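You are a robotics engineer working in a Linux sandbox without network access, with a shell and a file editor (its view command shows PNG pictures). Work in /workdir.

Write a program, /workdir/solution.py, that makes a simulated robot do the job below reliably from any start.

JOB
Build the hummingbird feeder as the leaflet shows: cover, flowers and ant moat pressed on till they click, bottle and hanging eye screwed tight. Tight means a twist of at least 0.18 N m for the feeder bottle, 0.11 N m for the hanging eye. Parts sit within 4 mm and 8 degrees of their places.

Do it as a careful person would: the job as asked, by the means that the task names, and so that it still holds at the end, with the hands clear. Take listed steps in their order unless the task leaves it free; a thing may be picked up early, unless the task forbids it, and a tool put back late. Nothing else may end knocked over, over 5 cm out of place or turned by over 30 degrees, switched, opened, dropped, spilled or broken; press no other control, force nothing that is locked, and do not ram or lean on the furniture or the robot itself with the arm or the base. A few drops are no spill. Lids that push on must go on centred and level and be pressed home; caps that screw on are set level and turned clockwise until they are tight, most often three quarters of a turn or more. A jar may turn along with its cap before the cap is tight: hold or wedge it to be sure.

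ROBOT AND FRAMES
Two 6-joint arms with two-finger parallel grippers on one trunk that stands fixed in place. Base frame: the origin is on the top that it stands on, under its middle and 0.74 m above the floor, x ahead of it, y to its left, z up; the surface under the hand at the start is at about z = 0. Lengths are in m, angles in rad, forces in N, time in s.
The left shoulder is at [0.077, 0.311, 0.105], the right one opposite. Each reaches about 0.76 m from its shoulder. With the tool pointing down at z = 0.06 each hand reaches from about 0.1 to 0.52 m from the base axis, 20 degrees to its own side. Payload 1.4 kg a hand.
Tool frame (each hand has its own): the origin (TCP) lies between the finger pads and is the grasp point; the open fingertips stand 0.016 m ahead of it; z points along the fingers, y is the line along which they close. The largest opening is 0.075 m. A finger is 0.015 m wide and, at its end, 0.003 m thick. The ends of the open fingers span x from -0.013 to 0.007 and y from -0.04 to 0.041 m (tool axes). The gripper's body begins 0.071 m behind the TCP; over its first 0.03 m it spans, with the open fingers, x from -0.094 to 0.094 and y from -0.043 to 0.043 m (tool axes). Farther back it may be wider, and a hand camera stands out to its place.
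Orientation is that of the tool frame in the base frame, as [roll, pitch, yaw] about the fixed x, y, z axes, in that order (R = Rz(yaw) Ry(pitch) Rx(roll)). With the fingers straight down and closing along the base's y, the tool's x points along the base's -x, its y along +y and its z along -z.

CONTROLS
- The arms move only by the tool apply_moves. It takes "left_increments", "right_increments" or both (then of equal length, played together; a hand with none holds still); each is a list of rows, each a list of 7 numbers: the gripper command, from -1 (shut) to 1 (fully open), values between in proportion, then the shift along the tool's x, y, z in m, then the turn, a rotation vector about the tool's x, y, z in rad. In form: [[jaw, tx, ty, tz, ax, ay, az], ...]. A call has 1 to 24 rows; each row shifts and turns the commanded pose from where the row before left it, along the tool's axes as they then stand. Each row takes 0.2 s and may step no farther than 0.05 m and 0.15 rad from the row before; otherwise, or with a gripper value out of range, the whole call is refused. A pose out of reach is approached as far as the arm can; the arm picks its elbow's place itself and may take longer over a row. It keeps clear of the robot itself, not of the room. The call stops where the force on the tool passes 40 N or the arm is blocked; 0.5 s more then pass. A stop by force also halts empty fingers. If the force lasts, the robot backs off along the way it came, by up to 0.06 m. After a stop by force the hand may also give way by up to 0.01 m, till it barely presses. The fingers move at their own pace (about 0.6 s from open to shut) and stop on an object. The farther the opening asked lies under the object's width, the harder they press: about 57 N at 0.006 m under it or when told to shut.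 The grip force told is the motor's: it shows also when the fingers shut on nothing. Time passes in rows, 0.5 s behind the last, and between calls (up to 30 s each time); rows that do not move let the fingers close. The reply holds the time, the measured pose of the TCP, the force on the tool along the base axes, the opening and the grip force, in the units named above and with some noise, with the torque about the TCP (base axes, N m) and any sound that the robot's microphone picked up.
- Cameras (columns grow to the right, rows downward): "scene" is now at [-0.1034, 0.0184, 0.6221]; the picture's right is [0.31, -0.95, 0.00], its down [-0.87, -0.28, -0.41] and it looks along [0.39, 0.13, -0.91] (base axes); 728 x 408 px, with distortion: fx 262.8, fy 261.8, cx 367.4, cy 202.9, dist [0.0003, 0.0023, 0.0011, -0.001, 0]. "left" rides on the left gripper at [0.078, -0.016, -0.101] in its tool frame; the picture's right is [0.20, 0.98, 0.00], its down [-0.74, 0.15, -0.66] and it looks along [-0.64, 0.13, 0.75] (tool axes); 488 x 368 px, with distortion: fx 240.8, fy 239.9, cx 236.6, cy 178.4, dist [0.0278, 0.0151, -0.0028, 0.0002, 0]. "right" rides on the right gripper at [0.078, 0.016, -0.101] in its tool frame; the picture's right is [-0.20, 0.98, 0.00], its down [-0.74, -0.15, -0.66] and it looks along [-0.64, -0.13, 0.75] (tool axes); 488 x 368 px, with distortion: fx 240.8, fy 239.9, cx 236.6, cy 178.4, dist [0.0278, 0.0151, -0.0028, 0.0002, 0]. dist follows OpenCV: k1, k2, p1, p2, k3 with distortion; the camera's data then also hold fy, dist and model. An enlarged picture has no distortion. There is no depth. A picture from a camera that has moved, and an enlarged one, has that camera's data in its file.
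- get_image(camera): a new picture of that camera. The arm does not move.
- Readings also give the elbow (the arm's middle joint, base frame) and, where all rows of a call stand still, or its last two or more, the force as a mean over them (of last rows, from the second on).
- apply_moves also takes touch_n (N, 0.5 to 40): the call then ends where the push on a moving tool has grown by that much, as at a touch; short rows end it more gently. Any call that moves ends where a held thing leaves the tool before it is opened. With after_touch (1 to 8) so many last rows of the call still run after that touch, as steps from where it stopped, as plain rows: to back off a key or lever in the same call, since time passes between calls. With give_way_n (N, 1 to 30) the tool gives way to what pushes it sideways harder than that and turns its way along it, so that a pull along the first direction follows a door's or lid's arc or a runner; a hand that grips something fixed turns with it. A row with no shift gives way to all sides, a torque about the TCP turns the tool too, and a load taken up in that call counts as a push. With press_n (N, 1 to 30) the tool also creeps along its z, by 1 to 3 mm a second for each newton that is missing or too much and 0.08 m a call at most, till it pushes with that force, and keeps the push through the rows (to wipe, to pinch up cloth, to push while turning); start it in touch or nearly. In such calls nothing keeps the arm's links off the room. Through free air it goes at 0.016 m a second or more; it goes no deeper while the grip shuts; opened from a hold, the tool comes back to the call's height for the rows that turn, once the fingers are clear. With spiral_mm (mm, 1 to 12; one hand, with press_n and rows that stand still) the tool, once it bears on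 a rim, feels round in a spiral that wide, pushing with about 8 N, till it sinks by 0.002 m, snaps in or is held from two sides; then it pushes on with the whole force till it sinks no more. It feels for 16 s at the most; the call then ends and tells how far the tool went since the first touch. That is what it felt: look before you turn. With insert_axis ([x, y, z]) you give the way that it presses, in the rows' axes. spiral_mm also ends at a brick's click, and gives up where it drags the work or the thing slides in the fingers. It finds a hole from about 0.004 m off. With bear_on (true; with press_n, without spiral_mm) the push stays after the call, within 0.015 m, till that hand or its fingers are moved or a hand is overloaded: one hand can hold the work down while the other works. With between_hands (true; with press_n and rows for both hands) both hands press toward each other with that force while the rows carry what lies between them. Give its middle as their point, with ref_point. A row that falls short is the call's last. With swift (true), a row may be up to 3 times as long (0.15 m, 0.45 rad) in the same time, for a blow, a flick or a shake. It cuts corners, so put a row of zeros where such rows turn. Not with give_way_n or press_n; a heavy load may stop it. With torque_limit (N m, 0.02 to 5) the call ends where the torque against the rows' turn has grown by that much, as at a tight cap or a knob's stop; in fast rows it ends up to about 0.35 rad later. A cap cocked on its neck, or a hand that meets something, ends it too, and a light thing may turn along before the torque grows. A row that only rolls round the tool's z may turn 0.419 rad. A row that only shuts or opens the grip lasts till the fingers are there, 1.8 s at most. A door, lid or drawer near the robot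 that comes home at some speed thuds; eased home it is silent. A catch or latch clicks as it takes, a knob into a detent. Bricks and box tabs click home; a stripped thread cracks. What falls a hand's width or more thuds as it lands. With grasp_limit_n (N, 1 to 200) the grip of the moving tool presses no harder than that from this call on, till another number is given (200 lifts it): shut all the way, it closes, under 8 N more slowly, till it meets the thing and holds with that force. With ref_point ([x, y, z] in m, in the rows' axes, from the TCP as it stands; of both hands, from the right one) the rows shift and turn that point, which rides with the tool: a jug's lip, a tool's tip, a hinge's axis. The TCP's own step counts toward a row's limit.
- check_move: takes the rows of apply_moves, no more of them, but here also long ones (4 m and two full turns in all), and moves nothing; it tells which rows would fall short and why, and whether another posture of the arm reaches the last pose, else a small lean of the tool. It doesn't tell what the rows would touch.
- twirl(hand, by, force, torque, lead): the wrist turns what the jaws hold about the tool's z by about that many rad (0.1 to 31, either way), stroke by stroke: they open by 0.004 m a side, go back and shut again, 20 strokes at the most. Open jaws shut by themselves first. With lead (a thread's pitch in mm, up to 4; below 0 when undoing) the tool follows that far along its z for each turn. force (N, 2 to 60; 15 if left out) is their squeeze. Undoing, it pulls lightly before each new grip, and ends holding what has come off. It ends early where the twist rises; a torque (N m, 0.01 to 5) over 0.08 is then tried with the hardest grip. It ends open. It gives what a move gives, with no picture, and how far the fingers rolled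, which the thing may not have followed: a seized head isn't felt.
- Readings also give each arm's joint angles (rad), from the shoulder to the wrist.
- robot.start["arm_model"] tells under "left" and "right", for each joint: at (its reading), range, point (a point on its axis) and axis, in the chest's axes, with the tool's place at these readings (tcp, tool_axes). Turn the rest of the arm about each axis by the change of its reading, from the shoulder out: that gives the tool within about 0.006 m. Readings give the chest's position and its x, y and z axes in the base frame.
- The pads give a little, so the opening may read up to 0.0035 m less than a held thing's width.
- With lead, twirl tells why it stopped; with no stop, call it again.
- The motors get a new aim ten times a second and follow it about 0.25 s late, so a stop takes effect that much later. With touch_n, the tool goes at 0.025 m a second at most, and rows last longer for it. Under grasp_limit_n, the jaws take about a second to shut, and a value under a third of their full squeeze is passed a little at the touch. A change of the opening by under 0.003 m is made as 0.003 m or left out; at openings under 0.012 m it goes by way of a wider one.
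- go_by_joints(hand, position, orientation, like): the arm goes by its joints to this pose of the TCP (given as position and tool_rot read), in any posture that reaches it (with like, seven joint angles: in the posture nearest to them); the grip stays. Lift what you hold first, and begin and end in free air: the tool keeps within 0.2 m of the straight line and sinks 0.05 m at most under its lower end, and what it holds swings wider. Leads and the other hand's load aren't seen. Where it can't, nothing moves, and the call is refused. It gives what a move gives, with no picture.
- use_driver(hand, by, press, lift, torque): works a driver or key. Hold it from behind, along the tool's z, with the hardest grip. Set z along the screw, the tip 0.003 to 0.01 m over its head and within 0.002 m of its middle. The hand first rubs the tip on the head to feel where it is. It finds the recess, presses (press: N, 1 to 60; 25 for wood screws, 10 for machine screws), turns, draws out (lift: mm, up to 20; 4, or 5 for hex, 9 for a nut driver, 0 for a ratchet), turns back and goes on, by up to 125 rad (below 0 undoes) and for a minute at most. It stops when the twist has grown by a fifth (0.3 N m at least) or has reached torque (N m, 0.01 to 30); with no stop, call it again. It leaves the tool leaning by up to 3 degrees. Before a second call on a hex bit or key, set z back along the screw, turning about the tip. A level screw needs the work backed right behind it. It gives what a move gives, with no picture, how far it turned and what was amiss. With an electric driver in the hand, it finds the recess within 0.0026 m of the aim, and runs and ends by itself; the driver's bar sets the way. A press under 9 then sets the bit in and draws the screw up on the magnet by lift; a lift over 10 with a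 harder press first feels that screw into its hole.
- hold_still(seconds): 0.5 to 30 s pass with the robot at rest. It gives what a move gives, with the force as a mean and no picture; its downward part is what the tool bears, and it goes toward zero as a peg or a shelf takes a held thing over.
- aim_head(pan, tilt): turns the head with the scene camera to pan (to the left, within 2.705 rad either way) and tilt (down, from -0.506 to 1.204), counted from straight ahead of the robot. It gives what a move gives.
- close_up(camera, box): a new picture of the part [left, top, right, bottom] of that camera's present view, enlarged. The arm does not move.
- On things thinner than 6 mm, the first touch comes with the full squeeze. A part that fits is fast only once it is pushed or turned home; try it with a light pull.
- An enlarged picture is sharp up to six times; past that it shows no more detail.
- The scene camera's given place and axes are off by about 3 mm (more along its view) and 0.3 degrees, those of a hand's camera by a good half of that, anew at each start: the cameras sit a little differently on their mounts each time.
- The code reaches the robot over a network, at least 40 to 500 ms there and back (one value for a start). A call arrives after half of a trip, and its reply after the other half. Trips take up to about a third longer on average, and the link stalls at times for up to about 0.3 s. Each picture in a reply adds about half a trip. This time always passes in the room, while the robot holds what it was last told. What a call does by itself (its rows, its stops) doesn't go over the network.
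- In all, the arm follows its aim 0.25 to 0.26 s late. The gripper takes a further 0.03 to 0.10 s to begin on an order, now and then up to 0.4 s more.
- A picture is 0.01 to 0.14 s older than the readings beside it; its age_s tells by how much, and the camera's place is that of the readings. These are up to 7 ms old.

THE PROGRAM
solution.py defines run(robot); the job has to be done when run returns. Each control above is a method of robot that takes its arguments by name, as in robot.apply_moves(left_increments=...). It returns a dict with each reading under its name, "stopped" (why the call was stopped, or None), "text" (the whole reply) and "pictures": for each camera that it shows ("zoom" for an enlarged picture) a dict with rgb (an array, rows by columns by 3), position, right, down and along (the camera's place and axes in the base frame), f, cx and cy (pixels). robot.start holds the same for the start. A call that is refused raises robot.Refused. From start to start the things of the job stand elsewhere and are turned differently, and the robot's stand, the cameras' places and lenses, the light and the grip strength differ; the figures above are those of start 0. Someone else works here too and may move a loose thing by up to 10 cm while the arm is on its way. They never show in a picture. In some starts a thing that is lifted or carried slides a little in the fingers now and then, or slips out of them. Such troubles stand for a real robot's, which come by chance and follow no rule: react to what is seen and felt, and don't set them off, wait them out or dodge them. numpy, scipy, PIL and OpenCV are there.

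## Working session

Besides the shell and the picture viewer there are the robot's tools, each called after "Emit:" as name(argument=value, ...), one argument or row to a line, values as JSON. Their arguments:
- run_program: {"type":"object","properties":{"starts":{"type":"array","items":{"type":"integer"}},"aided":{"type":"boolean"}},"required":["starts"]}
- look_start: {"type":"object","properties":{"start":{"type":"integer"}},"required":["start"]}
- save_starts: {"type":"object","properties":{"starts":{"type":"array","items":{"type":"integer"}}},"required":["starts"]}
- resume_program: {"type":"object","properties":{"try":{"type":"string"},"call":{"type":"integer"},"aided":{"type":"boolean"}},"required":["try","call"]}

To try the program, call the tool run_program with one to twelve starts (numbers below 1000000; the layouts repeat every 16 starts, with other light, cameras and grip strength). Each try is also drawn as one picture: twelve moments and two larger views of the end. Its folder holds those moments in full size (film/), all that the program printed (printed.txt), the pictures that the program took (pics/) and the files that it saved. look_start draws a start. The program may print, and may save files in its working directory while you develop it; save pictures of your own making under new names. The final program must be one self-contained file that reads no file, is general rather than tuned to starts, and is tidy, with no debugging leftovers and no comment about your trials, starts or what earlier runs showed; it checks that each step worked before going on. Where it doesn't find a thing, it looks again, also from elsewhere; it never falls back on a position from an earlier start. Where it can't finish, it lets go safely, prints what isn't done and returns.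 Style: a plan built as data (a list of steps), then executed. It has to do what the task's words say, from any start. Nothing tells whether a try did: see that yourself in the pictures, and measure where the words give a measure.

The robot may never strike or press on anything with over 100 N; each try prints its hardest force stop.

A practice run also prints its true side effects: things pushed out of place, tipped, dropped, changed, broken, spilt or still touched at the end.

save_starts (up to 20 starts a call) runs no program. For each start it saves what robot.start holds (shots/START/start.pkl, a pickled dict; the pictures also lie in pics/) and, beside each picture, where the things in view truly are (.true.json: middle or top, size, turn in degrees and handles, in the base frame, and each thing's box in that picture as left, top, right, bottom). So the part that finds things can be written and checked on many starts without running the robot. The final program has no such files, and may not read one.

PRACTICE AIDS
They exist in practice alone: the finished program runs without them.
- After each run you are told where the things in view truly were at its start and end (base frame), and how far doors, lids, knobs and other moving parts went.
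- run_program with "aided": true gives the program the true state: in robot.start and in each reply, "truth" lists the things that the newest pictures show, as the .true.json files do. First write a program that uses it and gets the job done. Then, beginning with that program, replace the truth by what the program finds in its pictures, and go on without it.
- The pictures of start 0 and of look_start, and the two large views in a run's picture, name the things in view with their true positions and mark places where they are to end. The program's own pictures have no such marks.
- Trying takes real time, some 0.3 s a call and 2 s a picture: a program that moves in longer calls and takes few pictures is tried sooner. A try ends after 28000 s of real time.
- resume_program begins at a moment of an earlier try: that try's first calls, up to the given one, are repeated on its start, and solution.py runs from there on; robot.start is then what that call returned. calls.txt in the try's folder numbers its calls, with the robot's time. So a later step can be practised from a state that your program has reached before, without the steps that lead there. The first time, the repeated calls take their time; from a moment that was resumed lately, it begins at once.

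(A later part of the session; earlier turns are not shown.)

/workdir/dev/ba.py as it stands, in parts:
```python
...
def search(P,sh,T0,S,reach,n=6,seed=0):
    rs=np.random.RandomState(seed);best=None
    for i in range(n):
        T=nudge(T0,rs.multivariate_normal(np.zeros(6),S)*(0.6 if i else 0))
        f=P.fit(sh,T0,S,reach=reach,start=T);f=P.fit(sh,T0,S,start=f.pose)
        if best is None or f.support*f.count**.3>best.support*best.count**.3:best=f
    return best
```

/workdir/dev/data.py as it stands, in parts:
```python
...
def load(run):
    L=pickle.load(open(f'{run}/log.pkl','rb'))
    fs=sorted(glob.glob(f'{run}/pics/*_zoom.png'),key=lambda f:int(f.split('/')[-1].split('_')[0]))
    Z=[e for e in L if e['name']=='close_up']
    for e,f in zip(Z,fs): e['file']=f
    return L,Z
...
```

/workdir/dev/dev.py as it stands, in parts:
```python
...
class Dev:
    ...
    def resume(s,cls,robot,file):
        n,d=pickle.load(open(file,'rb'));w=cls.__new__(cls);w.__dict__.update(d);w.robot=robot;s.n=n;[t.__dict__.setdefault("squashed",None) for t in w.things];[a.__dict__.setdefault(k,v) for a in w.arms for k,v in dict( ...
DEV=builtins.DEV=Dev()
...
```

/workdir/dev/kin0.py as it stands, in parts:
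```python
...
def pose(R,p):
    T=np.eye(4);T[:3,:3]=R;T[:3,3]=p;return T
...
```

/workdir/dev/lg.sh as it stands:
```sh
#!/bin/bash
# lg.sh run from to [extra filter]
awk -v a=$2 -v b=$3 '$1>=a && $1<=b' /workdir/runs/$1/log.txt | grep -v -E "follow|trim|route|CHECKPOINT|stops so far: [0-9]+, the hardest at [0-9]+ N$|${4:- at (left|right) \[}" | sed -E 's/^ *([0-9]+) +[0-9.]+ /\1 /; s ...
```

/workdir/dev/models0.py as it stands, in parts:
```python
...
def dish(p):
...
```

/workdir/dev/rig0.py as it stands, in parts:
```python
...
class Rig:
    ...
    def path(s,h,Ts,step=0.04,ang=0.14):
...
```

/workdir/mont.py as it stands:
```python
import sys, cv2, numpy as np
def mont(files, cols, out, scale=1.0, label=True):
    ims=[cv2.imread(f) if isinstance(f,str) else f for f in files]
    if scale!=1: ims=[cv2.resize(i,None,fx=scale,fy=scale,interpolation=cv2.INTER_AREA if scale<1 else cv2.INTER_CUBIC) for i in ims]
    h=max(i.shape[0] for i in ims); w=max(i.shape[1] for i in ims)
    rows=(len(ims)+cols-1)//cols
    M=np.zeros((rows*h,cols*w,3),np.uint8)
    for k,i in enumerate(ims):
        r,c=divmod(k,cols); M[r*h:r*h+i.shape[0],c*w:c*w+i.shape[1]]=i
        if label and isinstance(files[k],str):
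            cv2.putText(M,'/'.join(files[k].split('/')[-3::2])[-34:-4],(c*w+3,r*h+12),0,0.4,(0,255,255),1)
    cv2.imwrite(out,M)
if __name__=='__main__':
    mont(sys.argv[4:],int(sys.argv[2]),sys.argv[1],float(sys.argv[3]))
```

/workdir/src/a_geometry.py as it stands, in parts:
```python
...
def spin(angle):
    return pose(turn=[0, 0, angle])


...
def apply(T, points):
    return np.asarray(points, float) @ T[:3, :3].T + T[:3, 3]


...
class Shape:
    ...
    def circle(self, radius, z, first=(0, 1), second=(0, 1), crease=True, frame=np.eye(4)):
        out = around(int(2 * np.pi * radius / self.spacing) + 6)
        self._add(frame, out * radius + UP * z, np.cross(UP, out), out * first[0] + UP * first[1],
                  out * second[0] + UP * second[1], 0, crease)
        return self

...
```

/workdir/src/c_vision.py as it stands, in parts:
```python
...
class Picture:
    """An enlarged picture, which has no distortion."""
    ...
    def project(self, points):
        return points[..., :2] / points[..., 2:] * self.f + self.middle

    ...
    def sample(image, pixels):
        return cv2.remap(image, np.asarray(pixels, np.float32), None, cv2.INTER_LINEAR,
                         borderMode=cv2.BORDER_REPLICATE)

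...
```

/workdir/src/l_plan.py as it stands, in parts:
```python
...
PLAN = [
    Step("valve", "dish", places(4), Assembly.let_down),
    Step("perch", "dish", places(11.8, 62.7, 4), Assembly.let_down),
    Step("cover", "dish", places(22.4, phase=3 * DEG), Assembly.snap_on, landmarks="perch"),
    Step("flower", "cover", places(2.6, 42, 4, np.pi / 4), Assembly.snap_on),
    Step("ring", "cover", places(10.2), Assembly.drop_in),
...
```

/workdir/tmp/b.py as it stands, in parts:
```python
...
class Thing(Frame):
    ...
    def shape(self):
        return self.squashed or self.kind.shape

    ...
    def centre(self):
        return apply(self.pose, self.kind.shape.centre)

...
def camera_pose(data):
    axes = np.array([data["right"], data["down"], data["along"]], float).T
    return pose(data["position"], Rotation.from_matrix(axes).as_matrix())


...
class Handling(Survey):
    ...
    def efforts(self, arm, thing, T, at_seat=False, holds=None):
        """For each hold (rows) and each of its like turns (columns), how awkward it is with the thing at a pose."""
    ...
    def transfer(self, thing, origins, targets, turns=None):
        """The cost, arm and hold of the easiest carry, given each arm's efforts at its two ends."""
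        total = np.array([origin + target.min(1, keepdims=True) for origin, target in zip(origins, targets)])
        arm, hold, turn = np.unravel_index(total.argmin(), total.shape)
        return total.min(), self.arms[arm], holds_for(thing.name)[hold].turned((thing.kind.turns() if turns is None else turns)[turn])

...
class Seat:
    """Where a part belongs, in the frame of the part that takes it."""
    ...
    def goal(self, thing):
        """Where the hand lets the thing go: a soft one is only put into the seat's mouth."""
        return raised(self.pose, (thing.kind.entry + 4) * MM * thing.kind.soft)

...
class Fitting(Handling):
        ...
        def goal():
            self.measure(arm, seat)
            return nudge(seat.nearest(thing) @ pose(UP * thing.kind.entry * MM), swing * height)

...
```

View /workdir/tmp/m.png

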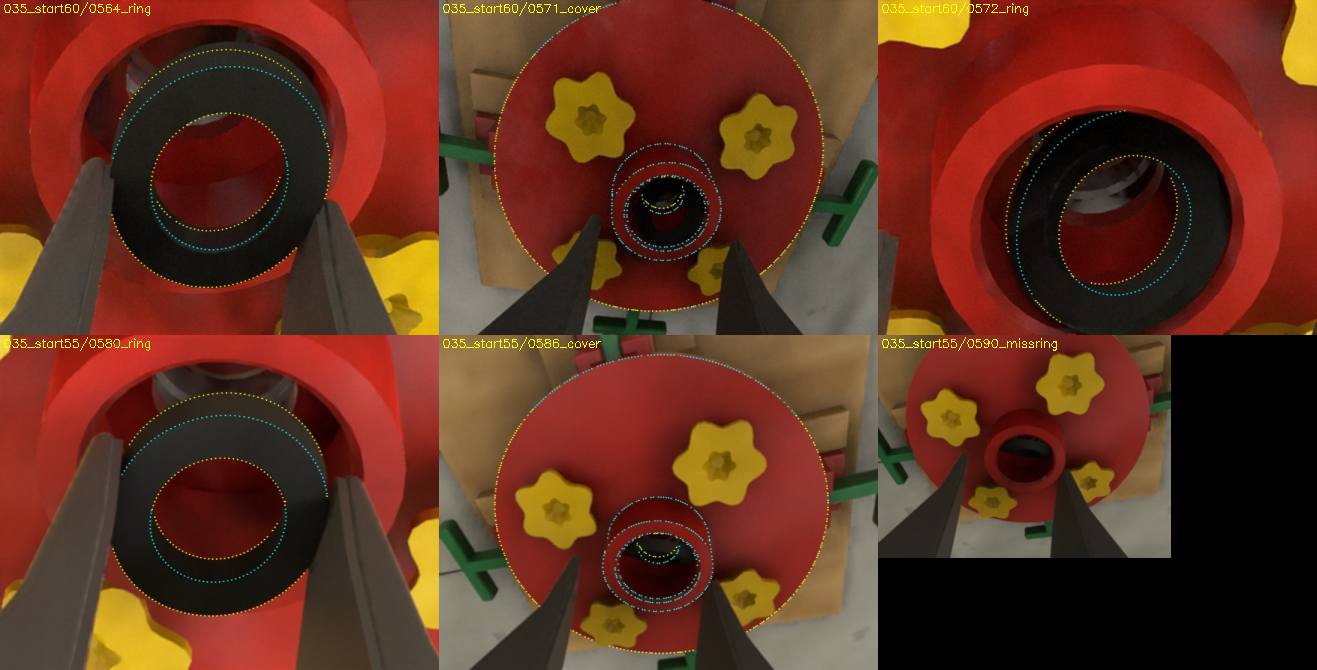

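```bash
cd /workdir && for s in 63 79; do grep -E "FAILURE|CARRY|steadied|out of reach|stopped in|heard" runs/035_start$s/log.txt | grep -v "torque against"| sed -E 's/^ *([0-9]+) +[0-9.]+ /\1 /; s/!! apply_moves None//; s/approached as far as the arm can//; s/stops so far.*//' | cut -c1-150; echo; done; ls runs/035_start79/fits | grep fail | tr '\n' ' '
```

```text
100 CARRY valve 0.99 left 0.00 False
132 CARRY perch 1.16 left 0.00 False
165 CARRY perch 1.24 left 0.10 False
192 CARRY perch 1.59 left 0.10 False
256 CARRY perch 2.43 right 0.30 False
267 FAILURE the right hand cannot bring the perch to its place
275 FAILURE the right hand cannot bring the perch to its place
289 CARRY perch 1.74 left 0.30 False
330 CARRY cover 1.38 left 0.10 False
378  heard: snap
387 CARRY flower 2.24 left 0.00 False
419  heard: snap
424 CARRY flower 2.40 left 0.10 False
461  heard: snap
466 CARRY flower 3.08 left 0.40 False
497  heard: snap
503 CARRY flower 4.06 left -0.50 False
622 FAILURE the flower did not enter its seat
742 FAILURE the flower did not enter its seat
757 CARRY flower 1.75 left 0.00 False
792  heard: snap
797 CARRY ring 2.08 left 0.20 False
812 !! apply_moves stopped in row 7 (left hand): the held thing left the tool; the commanded pose is now the measured one stopped in row 7 (left hand)
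812 FAILURE the left arm was stopped on its way
822 CARRY ring 2.06 left 0.20 False
845 CARRY bottle 3.19 left 0.70 False
1009 CARRY moat 2.29 left 0.20 False
1045  heard: snap
1050 CARRY eye 2.47 left 0.40 False
1078 steadied 48.60 [0.1 0.2 0.3]

95 CARRY valve 1.00 left 0.00 False
137 CARRY perch 1.17 left 0.00 False
177 CARRY perch 1.25 left 0.10 False
207 CARRY perch 1.59 left 0.10 False
248 CARRY perch 2.51 right 0.40 False
286 CARRY cover 1.40 left 0.10 False
339  heard: snap
348 CARRY flower 2.24 left 0.00 False
377  heard: snap
382 CARRY flower 2.35 left 0.10 False
415  heard: snap
420 CARRY flower 3.09 left 0.40 False
451  heard: snap
456 CARRY flower 4.08 left -0.50 False
585 FAILURE the flower did not enter its seat
696 FAILURE the flower did not enter its seat
713 CARRY flower 1.79 left 0.00 False
757  heard: snap
762 CARRY ring 2.07 left 0.20 False
775 !! apply_moves stopped in row 6 (left hand): the held thing left the tool; the commanded pose is now the measured one stopped in row 6 (left hand)
775 FAILURE the left arm was stopped on its way
785 CARRY ring 2.01 left 0.20 False
826 CARRY bottle 3.18 left 0.70 False
995 CARRY moat 2.23 left 0.30 False
1035  heard: snap
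1040 CARRY eye 2.48 left 0.40 False
1102 steadied 55.60 [0.8 -1.2 2.3]
1102 FAILURE the fingers did not close on the moat
1153 steadied 61.40 [-0.2 -3.8 0.9]
1153 FAILURE the fingers did not close on the moat
1173 CARRY eye 1.98 left 0.40 False
1195 FAILURE the moat is not where it was
1214 FAILURE the moat is not where it was
1238 CARRY eye 1.97 left 0.40 False
1281 steadied 49.80 [1.1 1.0 -0.2]
1281 FAILURE the left hand cannot bring the eye to its place
1321 steadied 49.70 [-0.2 -0.0 -0.1]
1321 FAILURE the left hand cannot bring the eye to its place

0586_fail_scene.jpg 0587_fail_left.jpg 0588_fail_right.jpg 0697_fail_scene.jpg 0698_fail_left.jpg 0699_fail_right.jpg 0776_fail_scene.jpg 0777_fail_left.jpg 0778_fail_right.jpg 1103_fail_scene.jpg 1104_fail_left.jpg 1105_fail_right.jpg 1154_fail_scene.jpg 1155_fail_left.jpg 1156_fail_right.jpg 1196_fail_scene.jpg 1197_fail_left.jpg 1198_fail_right.jpg 1215_fail_scene.jpg 1216_fail_left.jpg 1217_fail_right.jpg 1282_fail_scene.jpg 1283_fail_left.jpg 1284_fail_right.jpg 1322_fail_scene.jpg 1323_fail_left.jpg 1324_fail_right.jpg 
```

```bash
cd /workdir && W=125 bash dev/lg.sh 035_start79 1056 1102 'xxx' | awk '!/ at right/ || NR%3==0' | head -40; echo; W=125 bash dev/lg.sh 035_start79 769 775 xxx;  W=125 bash dev/lg.sh 035_start63 808 812 xxx; python3 mont.py tmp/m.png 2 0.9 runs/035_start79/fits/{1103_fail_scene,1105_fail_right,0586_fail_scene,0777_fail_left}.jpg
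```

```text
1056 ..  at left [566.0 403.1 37.6] F [-5.5 -1.5 -2.7] M [-1.0 -4.0 0.0] w 21.50
1057 .look left eye sup 0.81 223 sur 6 d [0.3 0.5 0.6] [-0.2 -0.4 -0.0] at [567.4 403.7 3.1] 1.02
1057   align [0.2 -0.1 3.3] [0.1 -0.5 -0.2] [0.2 -0.1 1.8 0.1 -0.4 -0.1]
1058 ..  at left [566.4 402.9 37.8] F [2.9 0.2 0.7] M [0.0 1.0 -2.0] w 21.50
1059 ..  at left [566.5 402.7 37.9] F [3.4 -0.8 0.2] M [4.0 -1.0 1.0] w 21.50
1060 ..  at left [566.9 402.3 40.5] F [3.9 -0.3 1.3] M [0.0 2.0 3.0] w 21.50
1061 .look left eye sup 0.85 245 sur 10 d [-0.6 0.6 0.2] [-0.2 -0.3 -0.1] at [567.5 403.8 3.1] 0.94
1061   align [-0.0 0.3 0.6] [0.2 -0.2 -0.2] [-0.0 0.2 0.3 0.1 -0.2 -0.1]
1062 ..  at left [566.5 401.9 40.0] F [3.0 -0.1 0.6] M [1.0 6.0 0.0] w 4.90
1062 gripped eye 4.90 5.70
1063 ..  at left [566.2 401.4 67.4] F [-7.5 -0.3 -2.1] M [-3.0 -8.0 -1.0] w 4.90
1064 .look left eye sup 0.85 196 sur 2 d [-0.2 -0.0 0.6] [-1.1 1.0 -0.3] at [11.4 0.3 35.4] 0.25
1067 .look right moat sup 0.79 554 sur 0 d [0.5 0.7 -0.4] [-0.1 -0.2 0.1] at [-0.1 0.1 98.8] 0.18
1067   align [-3.6 1.5 -0.6] [-0.3 0.1 1.2] [-1.2 0.5 -0.2 -0.2 0.1 0.4]
1069 .look right moat sup 0.79 556 sur 12 d [0.8 -0.2 0.0] [-0.1 -0.3 -0.2] at [-0.1 0.0 98.8] 0.17
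1069   align [-0.8 0.6 -0.7] [-0.3 0.1 0.3] [-0.3 0.2 -0.2 -0.2 0.1 0.1]
1071 .look right moat sup 0.79 501 sur 2 d [-0.4 0.0 -0.4] [0.3 0.3 0.4] at [-0.1 0.1 98.8] 0.17
1071   align [-8.9 4.6 -6.5] [-0.9 1.3 1.9] [-8.9 4.6 -4.4 -1.1 1.6 0.5]
1073 ..  at right [386.1 171.9 167.6] F [0.6 -3.9 0.6] M [3.0 -10.0 -6.0] w 75.00
1076 ..  at right [385.9 172.3 167.5] F [2.0 -3.7 0.7] M [6.0 -12.0 -13.0] w 75.00
1079 ..  at right [385.7 172.5 167.3] F [2.8 -3.5 1.8] M [4.0 -7.0 -10.0] w 75.00
1080 .look right moat sup 0.81 495 sur 12 d [1.4 -0.8 -0.2] [0.2 0.1 0.2] at [-0.1 0.0 98.8] 0.21
1080   align [-9.0 4.2 -6.5] [-0.9 1.4 2.0] [-9.0 4.2 -4.3 -1.1 1.7 0.5]
1081 ..  at right [386.7 171.8 167.5] F [2.0 -4.5 0.8] M [6.0 -16.0 -12.0] w 75.00
1084 ..  at right [386.4 172.3 167.5] F [2.5 -5.6 0.9] M [0.0 -12.0 -10.0] w 75.00
1087 ..  at right [386.2 172.3 167.6] F [4.0 -4.1 1.6] M [2.0 -13.0 -12.0] w 75.00
1089 .look right moat sup 0.81 498 sur 3 d [0.7 -0.3 -0.1] [0.3 0.6 0.6] at [-0.1 -0.0 98.9] 0.23
1089   align [-8.9 3.9 -6.4] [-0.8 1.4 2.5] [-8.9 3.9 -4.3 -1.0 1.7 0.6]
1092 ..  at right [386.3 172.3 167.9] F [2.9 -4.8 1.4] M [0.0 -15.0 -16.0] w 75.00
1095 ..  at right [385.9 172.0 167.6] F [0.3 -5.4 2.9] M [0.0 -12.0 -22.0] w 75.00
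1098 .look right moat sup 0.80 498 sur 2 d [0.6 -0.1 -0.1] [0.2 0.3 0.3] at [-0.1 -0.0 98.9] 0.25
1098   align [-9.0 4.1 -6.4] [-0.7 1.3 2.0] [-9.0 4.1 -4.3 -0.8 1.6 0.5]
1100 ..  at right [402.7 168.5 180.4] F [-0.4 -3.0 2.4] M [-11.0 3.0 -98.0] w 58.10
1102 steadied 55.60 [0.8 -1.2 2.3]
1102 FAILURE the fingers did not close on the moat

769 ..  at left [527.4 358.1 39.4] F [5.9 0.5 0.7] M [-2.0 2.0 2.0] w 44.50
770 .look left ring sup 0.85 369 sur 6 d [-0.6 -0.2 -0.1] [-0.2 0.5 -0.5] at [527.7 360.2 20.9] 0.38
770   align [-1.3 -0.4 -0.8] [0.0 0.4 0.5] [-1.1 -0.4 -0.7 0.0 0.3 0.1]
771 ..  at left [525.9 357.5 38.0] F [4.1 0.6 0.8] M [-1.0 0.0 -2.0] w 44.50
772 .look left ring sup 0.87 370 sur 19 d [-0.5 -0.5 -0.7] [-0.0 -1.2 0.9] at [527.6 360.2 20.9] 0.39
772   align [-0.2 -0.0 0.5] [0.1 0.0 -0.9] [-0.2 -0.0 0.4 0.1 0.0 -0.1]
773 ..  at left [523.5 359.1 38.8] F [2.0 0.9 1.1] M [2.0 4.0 -2.0] w 24.80
774 ..  at left [523.5 359.1 38.8] F [2.3 0.7 1.1] M [1.0 7.0 -3.0] w 24.80
774 gripped ring 24.80 29
775 !! apply_moves stopped in row 6 (left hand): the held thing left the tool; the commanded pose is now the measured one sto
775 ..  at left [525.4 359.0 65.2] F [1.4 0.3 -0.6] M [7.0 -2.0 -3.0] w 0.40
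775 FAILURE the left arm was stopped on its way
808 ..  at left [524.5 358.8 38.0] F [-1.1 -0.2 0.3] M [-4.0 1.0 1.0] w 44.10
809 .look left ring sup 0.81 369 sur 6 d [-0.7 -0.2 -0.5] [-0.0 -0.2 0.1] at [527.6 361.9 20.8] 0.43
809   align [1.3 0.3 0.7] [0.1 -0.2 -0.3] [1.1 0.3 0.6 0.0 -0.1 -0.1]
810 ..  at left [522.7 361.4 38.1] F [0.8 0.3 1.1] M [0.0 5.0 2.0] w 23.90
811 ..  at left [522.8 361.4 38.1] F [2.0 0.1 1.6] M [-1.0 7.0 4.0] w 23.90
811 gripped ring 23.90 29
812 !! apply_moves stopped in row 7 (left hand): the held thing left the tool; the commanded pose is now the measured one sto
812 ..  at left [523.8 361.4 59.6] F [-0.8 0.9 -2.3] M [0.0 -5.0 0.0] w 0.00
812 FAILURE the left arm was stopped on its way
```

View /workdir/tmp/m.png

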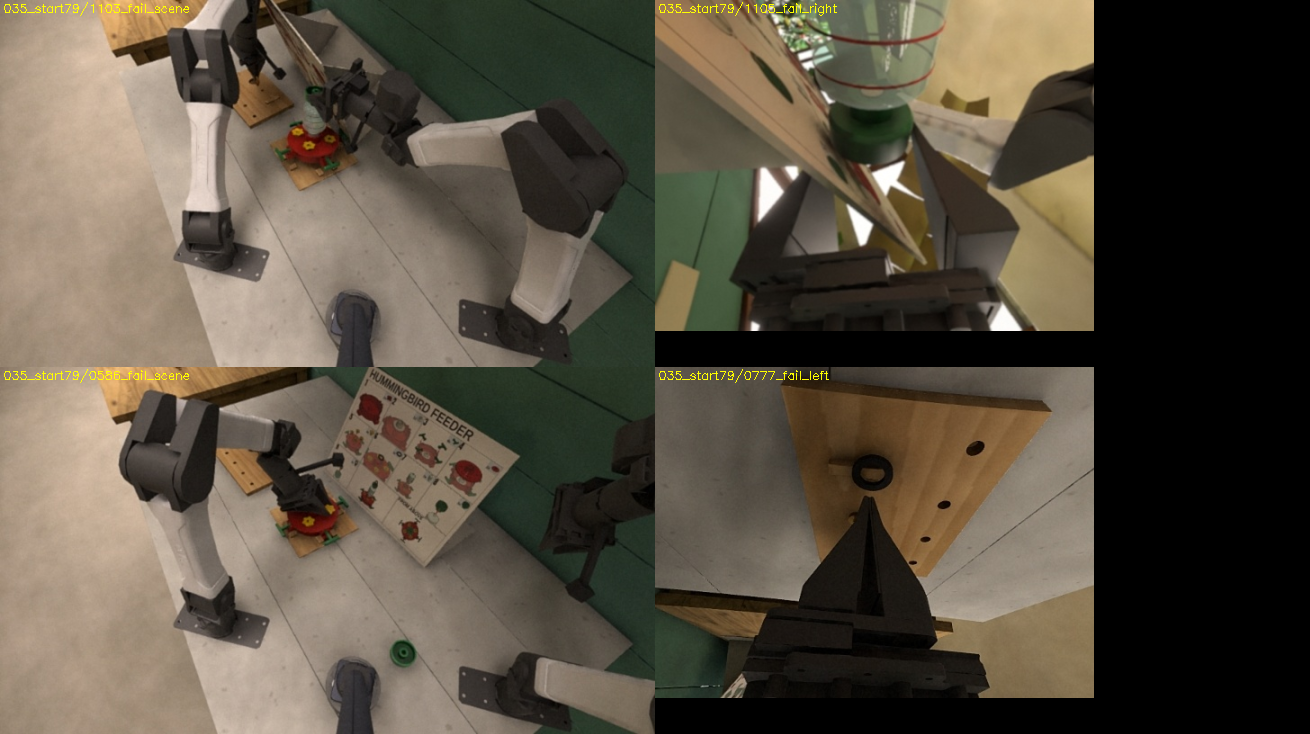

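```bash
cd /workdir && ls shots shots/0 shots/0/pics | tr '\n' ' '; python3 - <<'EOF'
import json,glob,numpy as np
for s in range(16):
    T={}
    for f in glob.glob(f'shots/{s}/pics/*.true.json'):
        d=json.load(open(f))
        for t in (d if isinstance(d,list) else d.get('things',d)): T[t['name']]=t
    l=[v for k,v in T.items() if 'leaflet' in k];dish=[v for k,v in T.items() if 'dish' in k]
    if l: print(s,{k:v for k,v in l[0].items() if k not in('name','box')},dish[0].get('middle'))
    else: print(s,'-')
EOF
```

```text
shots: 0 1 10 11 12 13 14 15 2 3 4 5 6 7 8  shots/0: pics start.pkl  shots/0/pics: 000_left.json 000_left.png 000_left.true.json 000_right.json 000_right.png 000_right.true.json 000_scene.json 000_scene.png 000_scene.true.json 0 -
1 {'centre': [0.543, 0.352, 0.133], 'size': [0.42, 0.193, 0.265], 'yaw': -93.0, 'tilt': 0, 'foot_top_z': [0.0, 0.265]} None
2 {'centre': [0.569, 0.097, 0.133], 'size': [0.42, 0.193, 0.265], 'yaw': -84.0, 'tilt': 0, 'foot_top_z': [0.0, 0.265]} None
3 {'centre': [0.554, 0.248, 0.133], 'size': [0.42, 0.193, 0.265], 'yaw': -89.0, 'tilt': 0, 'foot_top_z': [0.0, 0.265]} None
4 -
5 -
6 {'centre': [0.534, 0.157, 0.133], 'size': [0.42, 0.193, 0.265], 'yaw': -87.0, 'tilt': 0, 'foot_top_z': [0.0, 0.265]} None
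7 -
8 -
9 -
10 -
11 {'centre': [0.501, 0.268, 0.133], 'size': [0.42, 0.193, 0.265], 'yaw': -81.0, 'tilt': 0, 'foot_top_z': [0.0, 0.265]} None
12 -
13 {'centre': [0.533, 0.17, 0.133], 'size': [0.42, 0.193, 0.265], 'yaw': -96.0, 'tilt': 0, 'foot_top_z': [0.0, 0.265]} None
14 {'centre': [0.521, 0.115, 0.133], 'size': [0.42, 0.193, 0.265], 'yaw': -88.0, 'tilt': 0, 'foot_top_z': [0.0, 0.265]} None
15 -
```

```bash
cd /workdir && cat > tmp/lf.py <<'EOF'
import sys;sys.path.insert(0,'/workdir/dev')
from dev import *
from l_plan import *
import json,glob
ims=[]
for s in (2,6,13,14):
    st=pickle.load(open(f'shots/{s}/start.pkl','rb'));d=st['pictures']['scene'];C=camera_pose(d)
    J=json.load(open(f'shots/{s}/pics/000_scene.true.json'));J=J if isinstance(J,list) else J['things']
    l=[t for t in J if 'leaflet' in t['name']][0]
    T=pose([*l['centre'][:2],0])@spin(l['yaw']*DEG)
    P=Picture(d);im=cv2.resize(P.rgb[:,:,::-1],None,fx=3,fy=3,interpolation=cv2.INTER_CUBIC)
    pts=np.array([(x,y,z) for x in(-.21,0,.21) for y,z in((-.0965,0),(0.04,.265),(0.0965,0))])
    for p in P.project(apply(inv(C)@T,pts)): cv2.circle(im,tuple(int(v) for v in (p+.5)*3),4,(0,255,255),1)
    c=P.project(apply(inv(C)@T,[0,0,.13]))*3;x=int(np.clip(c[0]-420,0,im.shape[1]-840));ims.append(im[:520,x:x+840])
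cv2.imwrite('tmp/m.png',cv2.resize(np.vstack([np.hstack(ims[:2]),np.hstack(ims[2:])]),None,fx=.8,fy=.8,interpolation=cv2.INTER_AREA))
EOF
python3 tmp/lf.py; ls runs/035_start79/pics 2>/dev/null | head -3
```

```text
(no output)
```

View /workdir/tmp/m.png

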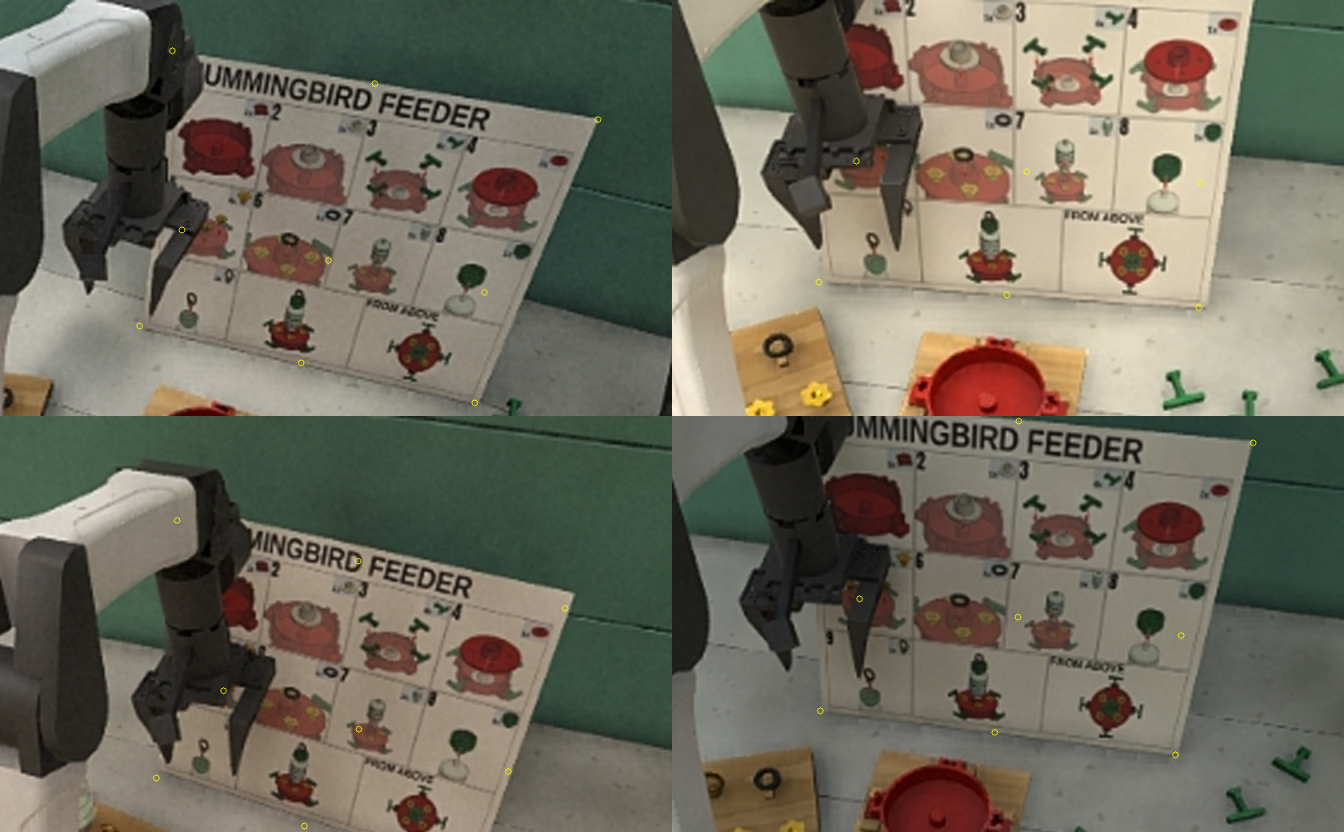

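```bash
cd /workdir && cat > tmp/lf2.py <<'EOF'
import sys;sys.path.insert(0,'/workdir/dev')
from dev import *
from l_plan import *
import json,glob
ims=[]
for s in (2,14,3):
    st=pickle.load(open(f'shots/{s}/start.pkl','rb'));d=st['pictures']['scene'];C=camera_pose(d)
    J=json.load(open(f'shots/{s}/pics/000_scene.true.json'));J=J if isinstance(J,list) else J['things']
    l=[t for t in J if 'leaflet' in t['name']][0]
    T=pose([*l['centre'][:2],0])@spin(l['yaw']*DEG)@pose([0,-.0965,0],[62.75*DEG,0,0])
    P=Picture(d);u,v=np.meshgrid(np.arange(-230,230),np.arange(320,-20,-1))
    im=P.sample(P.rgb[:,:,::-1].copy(),P.project(apply(inv(C)@T,np.dstack([u,v,0*u])*MM)))
    g=im.astype(float).mean(2)
    rows=np.median(g[:,200:430],1);cols=np.median(g[60:220],0)
    f=lambda p,o,k:[int(o+k*i) for i in range(8,len(p)-8) if p[i]==p[i-7:i+8].min() and min(p[i-7:i].max(),p[i:i+8].max())-p[i]>3]
    print(s,'rows',f(rows,320,-1),'cols',f(cols,-230,1),'low',f(np.median(g[235:305],0),-230,1))
    ims.append(im)
cv2.imwrite('tmp/m.png',np.hstack(ims))
EOF
python3 tmp/lf2.py; W=125 bash dev/lg.sh 035_start79 464 515 'xxx' | grep -v "look left cover" | head -50
```

```text
2 rows [301, 289, 268, 254, 198, 197, 182, 94, 41, -2] cols [-148, -128, -97, -67, -51, -28, -9, 3, 53, 71, 103, 153, 179, 203, 215] low [-210, -197, -147, -97, -26, 54, 131, 163, 204, 217]
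14 rows [291, 269, 268, 219, 183, 95, 43, -2] cols [-97, -67, -66, -53, -52, 51, 72, 102, 139, 151, 176, 201] low [-198, -162, -98, -27, -17, 53, 129, 202, 203]
3 rows [284, 274, 205, 204, 203, 188, 101, 6] cols [-200, -171, -99, -71, -70, -68, -57, -15, -14, 29, 47, 67, 99, 148, 174, 198] low [-203, -154, -102, -32, -9, 49, 123, 197, 210]
464 ..  at left [557.6 520.4 32.5] F [2.2 1.7 0.6] M [4.0 3.0 -1.0] w 44.50
465 .look left flower sup 1.00 150 sur 7 d [0.3 -0.4 -0.4] [-0.1 0.1 0.0] at [560.9 518.0 6.1] 0.26
465   align [-0.0 0.4 1.1] [0.4 0.8 -0.3] [-0.0 0.3 0.8 0.4 0.6 -0.1]
466 ..  at left [557.4 521.0 32.4] F [3.4 3.1 1.8] M [5.0 11.0 0.0] w 27.40
466 gripped flower 27.40 28
467 ..  at left [556.0 521.3 53.4] F [-2.0 -1.2 -1.1] M [1.0 -4.0 -3.0] w 27.40
468 .look left flower sup 0.98 142 sur 0 d [-0.0 -0.0 -0.2] [0.2 0.1 -0.0] at [-8.9 0.0 25.1] 0.76
469 ..  at left [383.8 150.9 81.5] F [2.8 1.4 0.2] M [1.0 2.0 -4.0] w 27.40
470 .look left flower sup 1.00 144 sur 0 d [-0.0 0.0 -0.1] [0.0 -0.1 0.0] at [-8.9 0.0 25.0] 0.10
471   offset [0.5 2.5 24.4] [-0.0 0.2 0.4]
472 ..  at left [381.7 147.1 69.5] F [1.0 1.0 1.7] M [7.0 1.0 2.0] w 27.40
473 .look left flower sup 1.00 144 sur 0 d [-0.0 0.0 -0.0] [0.0 -0.0 0.0] at [-8.9 0.0 25.0] 0.03
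474   offset [-0.1 -1.5 12.7] [-0.1 0.0 -0.4]
474   align [1.4 1.2 -2.1] [-0.0 -0.6 0.4] [2.9 1.9 -1.0 -0.1 -1.1 0.3]
475 ..  at left [381.8 147.3 69.7] F [1.0 0.3 -0.8] M [-4.0 0.0 -3.0] w 27.40
476 ..  at left [383.7 148.4 68.6] F [-0.2 1.1 -0.2] M [-3.0 3.0 -2.0] w 27.40
477 .look left flower sup 1.00 144 sur 0 d [0.0 0.0 -0.0] [0.0 -0.0 0.0] at [-8.9 0.0 25.0] 0.62
478   offset [1.4 0.6 11.8] [0.5 -0.3 -0.3]
478   align [-0.9 0.0 -1.2] [-0.4 -0.1 0.3] [-1.1 0.0 -0.6 -0.5 -0.4 0.2]
479 ..  at left [383.2 148.5 63.4] F [-1.0 0.5 2.5] M [8.0 5.0 -5.0] w 27.40
480 .look left flower sup 1.00 144 sur 0 d [0.0 0.0 -0.0] [-0.0 0.0 0.0] at [-8.9 0.0 25.0] 0.54
481   offset [0.5 -0.0 6.7] [0.0 0.6 -0.3]
482 ..  at left [383.8 149.4 67.3] F [1.4 -0.8 -0.4] M [9.0 -6.0 1.0] w 27.40
483 .look left flower sup 1.00 144 sur 0 d [0.0 0.0 -0.0] [0.0 0.0 0.0] at [-8.9 0.0 25.0] 0.22
484   offset [1.0 0.3 10.4] [0.2 0.0 -0.1]
484   align [-0.4 0.1 0.2] [-0.2 -0.5 0.1] [-1.2 0.3 0.1 -0.3 -0.5 0.0]
485 ..  at left [383.0 147.8 67.3] F [0.6 -0.1 0.2] M [-2.0 4.0 0.0] w 27.40
486 ..  at left [383.7 149.7 66.7] F [-0.5 0.0 -0.1] M [-4.0 -3.0 2.0] w 27.40
487 ..  at left [383.7 149.8 66.7] F [0.3 -0.6 -0.1] M [3.0 1.0 7.0] w 27.40
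488 ..  at left [383.1 149.0 66.9] F [-1.3 0.2 -1.3] M [-1.0 -2.0 7.0] w 27.40
489 .look left flower sup 1.00 144 sur 0 d [0.0 0.0 -0.0] [0.0 0.0 0.0] at [-8.9 0.0 25.0] 0.51
490   offset [0.4 0.1 10.1] [0.4 -0.1 -0.7]
490   align [0.2 0.0 0.5] [-0.4 -0.3 0.7] [0.4 0.1 0.2 -0.4 -0.2 0.5]
491 ..  at left [382.0 147.6 63.7] F [-3.5 -0.4 1.3] M [6.0 -1.0 1.0] w 27.40
492 .look left flower sup 1.00 144 sur 0 d [-0.0 0.0 -0.0] [-0.0 0.0 0.0] at [-8.9 0.0 25.0] 0.26
493   offset [-0.1 -0.7 6.9] [0.1 0.3 -0.7]
494 ..  at left [382.3 149.7 67.3] F [3.8 0.1 -0.3] M [7.0 -1.0 -5.0] w 27.40
495 .look left flower sup 1.00 144 sur 0 d [-0.0 0.0 -0.0] [0.0 -0.0 0.0] at [-8.9 0.0 25.0] 0.41
496   offset [-0.6 -0.1 10.5] [-0.3 0.4 0.2]
496   align [1.2 -0.3 0.1] [-0.0 -1.0 -0.2] [3.0 -0.7 0.1 0.0 -1.1 -0.1]
497 ..  at left [381.5 148.8 67.4] F [1.8 0.6 -1.3] M [5.0 6.0 -1.0] w 27.40
498 ..  at left [382.1 148.7 67.5] F [0.1 0.6 -0.1] M [5.0 -2.0 -2.0] w 27.40
499 ..  at left [381.9 148.6 67.5] F [-0.7 0.0 -0.2] M [0.0 1.0 0.0] w 27.40
500 ..  at left [382.1 149.0 67.1] F [-0.8 -0.1 -1.8] M [-1.0 0.0 -3.0] w 27.40
501 ..  at left [381.8 148.6 67.0] F [-1.4 -0.5 0.1] M [0.0 -1.0 0.0] w 27.40
502 ..  at left [383.5 149.4 67.4] F [-0.3 0.5 -0.8] M [-4.0 1.0 -3.0] w 27.40
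503 ..  at left [383.3 149.3 67.4] F [-0.9 -1.3 -0.1] M [1.0 -2.0 -1.0] w 27.40
504 ..  at left [383.7 150.6 67.4] F [1.5 0.0 0.4] M [2.0 3.0 1.0] w 27.40
505 .look left flower sup 1.00 144 sur 0 d [0.0 0.0 -0.0] [-0.0 -0.0 0.0] at [-8.9 0.0 25.0] 0.52
506   offset [0.8 0.9 10.4] [0.2 -0.4 -0.2]
```

View /workdir/tmp/m.png

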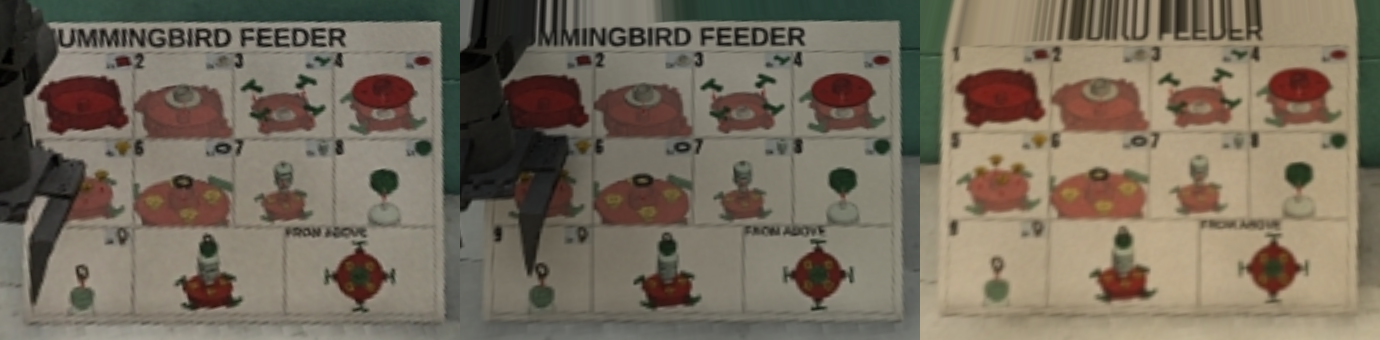

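```bash
cd /workdir && cat > tmp/rg.py <<'EOF'
import re,glob,sys,numpy as np
num=lambda s:[float(x) for x in re.findall(r'-?\d+\.?\d*',s)]
for f in sorted(sum([glob.glob(f'runs/{p}_*/log.txt') for p in sys.argv[1:]],[])):
    L=open(f).read().split('\n')
    for i,l in enumerate(L):
        if 'gripped ring' in l:
            at=[num(x.split(' at ')[1]) for x in L[i-30:i] if re.search(r' at (left|right) \[',x)]
            w=at[-1][9];before=[a for a in at if a[9]>w+5][-1]
            nx=[num(x.split(' at ')[1]) for x in L[i:i+200] if re.search(r' at (left|right) \[',x)]
            lk=[x for x in L[i:i+12] if 'look' in x and 'ring' in x];pre=[x for x in L[i-12:i] if 'look' in x and 'ring' in x][-1]
            sl=[x for x in L[:i] if 'CARRY ring' in x][-1].split()[-2]
            j=next((k for k,a in enumerate(nx) if a[9]>40),0)
            off=[x for x in L[i:i+200] if 'off ring' in x or 'FAILURE' in x][:1]
            print(f[5:17],sl,'z',round(at[-1][2]-num(pre.split(' at ')[1])[2],1),'shift',np.round(np.subtract(at[-1][:3],before[:3]),1),'w',w,nx[0][9],'|',lk and (lk[0].split('sup')[1][:5]+lk[0].split(' at ')[1]),'| rel',np.round(np.subtract(nx[j][:3],nx[j-1][:3]),1),nx[j-1][5],off and off[0][12:45])
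EOF
python3 tmp/rg.py 033 035
```

```text
033_start34/ 0.10 z 17.1 shift [ 1.4 -1.9 -0.2] w 24.2 24.2 |  0.90[0.8 -0.0 17.0] 0.62 | rel [ 0.1 -4.8  1.1] -0.2 off ring [0.2 -0.7 -1.0] [0.1 -2.
033_start37/ 0.10 z 18.4 shift [ 0.5  1.  -0.1] w 24.9 24.9 |  0.86[-1.0 0.4 20.6] 1.71 | rel [ -56.2 -521.6   78.1] 0.8 FAILURE the left arm was stopped 
033_start38/ 0.10 z 18.8 shift [ 0.4 -0.5 -0.3] w 23.6 23.6 |  0.86[0.9 0.3 20.0] 1.72 | rel [0.2 0.3 0.1] -0.5 off ring [0.4 1.1 -0.1] [-3.9 2.0
033_start39/ 0.10 z 18.1 shift [-0.2  0.9 -0.6] w 22.3 22.3 |  0.90[-1.8 0.3 19.8] 1.50 | rel [ 0.   0.1 -0.1] 0.3 off ring [0.2 0.9 -0.6] [-3.7 1.0
033_start42/ 0.10 z 18.2 shift [-0.2  0.   0.2] w 23.8 23.8 |  0.88[0.4 0.2 19.2] 1.17 | rel [0. 0. 0.] -0.1 off ring [0.2 1.4 0.0] [-4.4 0.9 
033_start43/ 0.10 z 17.2 shift [-0.2 -1.3 -1.1] w 24.5 24.5 | [] | rel [-0.1  0.1  0.8] -2.3 FAILURE the left arm was stopped 
033_start43/ 0.10 z 17.9 shift [ 0.3 -0.2  0.2] w 22.5 22.5 |  0.69[0.0 0.0 17.7] 1.74 | rel [0.4 0.3 0. ] -1.9 FAILURE the left arm was stopped 
035_start51/ 0.10 z 18.5 shift [-0.1  0.  -0.1] w 21.3 21.3 |  0.89[0.5 0.1 19.6] 1.68 | rel [-0.1  0.   0.1] -0.4 off ring [0.0 0.9 -0.1] [-3.9 0.5
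035_start55/ 0.10 z 17.8 shift [-2.4  0.1  0.1] w 23.1 22.8 |  0.85[-3.0 0.4 20.6] 2.05 | rel [-0.9 -2.8  0.2] -0.6 FAILURE the ring is not where it 
035_start56/ 0.10 z 17.7 shift [ 0.5 -0.4 -0.3] w 23.2 23.2 |  0.86[-0.9 0.2 19.2] 1.76 | rel [0. 0. 0.] -0.3 off ring [0.4 1.0 0.1] [-4.7 1.0 
035_start57/ 0.10 z 17.4 shift [-2.  -2.3  0.3] w 23.1 23.0 |  0.89[-2.7 0.2 18.9] 1.11 | rel [-1.1 -3.8  1.1] 0.0 off ring [-1.3 0.3 0.2] [-2.3 -3.
035_start58/ 0.10 z 18.0 shift [ 0.   0.1 -0.2] w 22.8 22.8 |  0.87[0.3 0.2 19.2] 1.81 | rel [-0.2 -0.2  0. ] -0.4 off ring [0.2 0.7 -1.1] [-3.6 1.7
035_start60/ 0.10 z 17.7 shift [ 1.3 -1.2  0.9] w 24.4 21.3 |  0.45[2.8 -0.6 17.5] 0.60 | rel [ 0.1  0.  -0.1] -0.2 off ring [-3.6 -2.2 6.3] [16.4 11
035_start60/ -0.20 z 41.3 shift [ -5.4  -1.3 -24.6] w 41.9 33.8 | [] | rel [  -4.2  452.7 -116.4] 0.1 FAILURE the fingers did not close
035_start61/ 0.10 z 18.2 shift [-0.1 -0.1 -0.2] w 23.2 23.2 |  0.86[-0.5 0.1 19.9] 1.86 | rel [-0.2 -0.6 -0.1] -1.0 off ring [0.3 1.0 -0.6] [-3.7 2.0
035_start62/ 0.10 z 18.2 shift [-0.2  0.6 -0.2] w 22.7 22.7 |  0.72[1.0 -0.1 17.7] 1.64 | rel [ 1.  -2.5  1.8] -0.3 off ring [-0.2 0.4 -0.0] [0.1 0.5
035_start63/ 0.20 z 17.3 shift [-1.7  2.6  0.1] w 23.9 0.0 |  0.93[527.8 363.3 20.5] 0.58 | rel [0. 0. 0.] -1.1 FAILURE the left arm was stopped 
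035_start63/ 0.20 z 19.0 shift [ 0.3 -0.1  0.1] w 21.3 21.3 |  0.77[1.4 -0.1 18.7] 1.14 | rel [-0.2 -0.5  0. ] -0.7 off ring [0.4 0.8 1.1] [-2.4 1.0 
035_start77/ 0.10 z 18.3 shift [0. 0. 0.] w 21.2 21.2 |  0.87[0.7 0.1 19.1] 1.72 | rel [0.1 0.3 0. ] 0.0 off ring [0.7 -0.1 -0.1] [-2.7 1.
035_start78/ 0.10 z 17.9 shift [ 0.1 -0.1  0.1] w 21.1 21.1 |  0.90[0.2 0.2 18.6] 1.50 | rel [ 2.3 -2.   2.5] -0.2 off ring [0.9 -0.6 -0.7] [1.5 3.0
035_start79/ 0.20 z 17.9 shift [-2.4  1.6  0.8] w 24.8 0.4 |  0.90[525.3 359.7 20.9] 0.36 | rel [0.1 0.  0. ] -1.1 FAILURE the left arm was stopped 
035_start79/ 0.20 z 19.2 shift [ 0.  -0.3  0.1] w 19.8 19.8 |  0.78[1.3 -0.1 19.3] 1.85 | rel [0. 0. 0.] -0.7 off ring [0.3 -0.1 0.3] [-2.2 3.1
```

```bash
cd /workdir && cat > dev/steps.py <<'EOF'
import re,glob,sys
for f in sorted(sum([glob.glob(f'runs/{p}_*/log.txt') for p in sys.argv[1:]],[])):
    out=[];n=0;dips=0;last=''
    for l in open(f):
        if 'offset' in l: n+=1
        if 'CHECKPOINT' in l and 'fail' not in l:
            out.append(f"{l.split()[3][:2]}{n}");n=0
    print(f[5:17],*out[1:])
EOF
python3 dev/steps.py 035; cat > tmp/t2.py <<'EOF'
import sys;sys.path.insert(0,'/workdir/dev')
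from drops import *
import io;DEV.log=io.StringIO()
w=DEV.resume(Assembly,None,'runs/035_start79/cp_cover0.pkl');step=PLAN[3];cover=w.all('cover')[0]
seats=[Seat(cover,p) for p in step.places];print([(s.pose[:2,3]/MM).round() for s in seats])
for th in w.all('flower'):
    o=[w.efforts(a,th,th.pose) for a in w.arms];R=[]
    for s in seats:
        t=[w.efforts(a,th,s.goal(th),True) for a in w.arms];c,a,h=w.transfer(th,o,t);R.append(f'{c:.1f}{a.name[0]}{h.slant:.1f}')
        tot=(o[0].min(1)+t[0].min(1))[:len(SLANTS)]
        if th.centre[0]>0.55: print('   ',' '.join(f'{sl:.1f}:{c:.1f}' for sl,c in zip(SLANTS,tot) if c<1020))
    print((th.centre/MM).round(),R)
EOF
python3 tmp/t2.py
```

```text
035_start51/ va5 pe15 pe7 pe5 pe6 co5 fl5 fl5 fl4 fl5 ri4 bo11 mo15 ey20
035_start55/ va9 pe9 pe6 pe6 pe5 co5 fl6 fl7 fl5 fl5
035_start56/ va6 pe6 pe6 pe6 pe6 co5 fl5 fl5 fl5 fl5 ri3 bo10 mo5 ey24
035_start57/ va6 pe5 pe21 pe6 pe6 co5 fl5 fl4 fl4 fl5 ri3 bo11 mo7 ey25
035_start58/ va5 pe6 pe5 pe12 pe5 co5 fl5 fl5 fl7 fl4 ri3 bo10 mo7 ey22
035_start60/ va6 pe6 pe7 pe6 pe6 co5 fl5 fl5 fl5 fl4
035_start61/ va7 pe5 pe6 pe10 pe6 co5 fl5 fl8 fl5 fl5 ri3 bo10 mo6 ey39
035_start62/ va6 pe6 pe12 pe6 pe7 co5 fl5 fl5 fl4 fl5 ri4 bo10 mo12 ey36
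035_start63/ va5 pe6 pe5 pe6 pe6 co5 fl5 fl6 fl7 fl57 ri2 bo12 mo5 ey20
035_start77/ va6 pe9 pe6 pe10 pe5 co4 fl5 fl4 fl5 fl5 ri2 bo10 mo18 ey21
035_start78/ va5 pe5 pe6 pe7 pe6 co5 fl5 fl4 fl4 fl6 ri3 bo11 mo14 ey21
035_start79/ va7 pe8 pe5 pe6 pe6 co5 fl5 fl5 fl6 fl58 ri4 bo12 mo5
[array([339., 184.]), array([383., 145.]), array([423., 189.]), array([379., 228.])]
[491. 433.  15.] ['2.4l0.1', '2.5l0.1', '2.5l0.1', '2.5l0.1']
    0.4:4.1 0.5:4.2 0.6:4.3 0.7:4.5 0.8:1009.8 -0.5:1009.5 -0.8:1011.1
    0.4:4.2 0.5:4.3 0.6:4.4 0.7:4.6 0.8:1009.9 -0.5:4.2 -0.8:1007.0
    0.4:4.1 0.5:4.2 0.6:4.3 0.7:4.5 0.8:1009.8 -0.5:1009.9 -0.8:1020.0
    0.4:4.2 0.5:4.3 0.6:4.4 0.7:4.6 0.8:1010.0 -0.5:4.1 -0.8:5.6
[561. 518.  15.] ['4.1l0.4', '4.2l0.4', '4.1l0.4', '4.1l-0.5']
[526. 476.  15.] ['3.0l0.4', '3.1l0.4', '3.1l0.4', '3.2l0.4']
[456. 391.  15.] ['2.2l0.1', '2.3l0.0', '2.2l0.1', '2.2l0.0']
```

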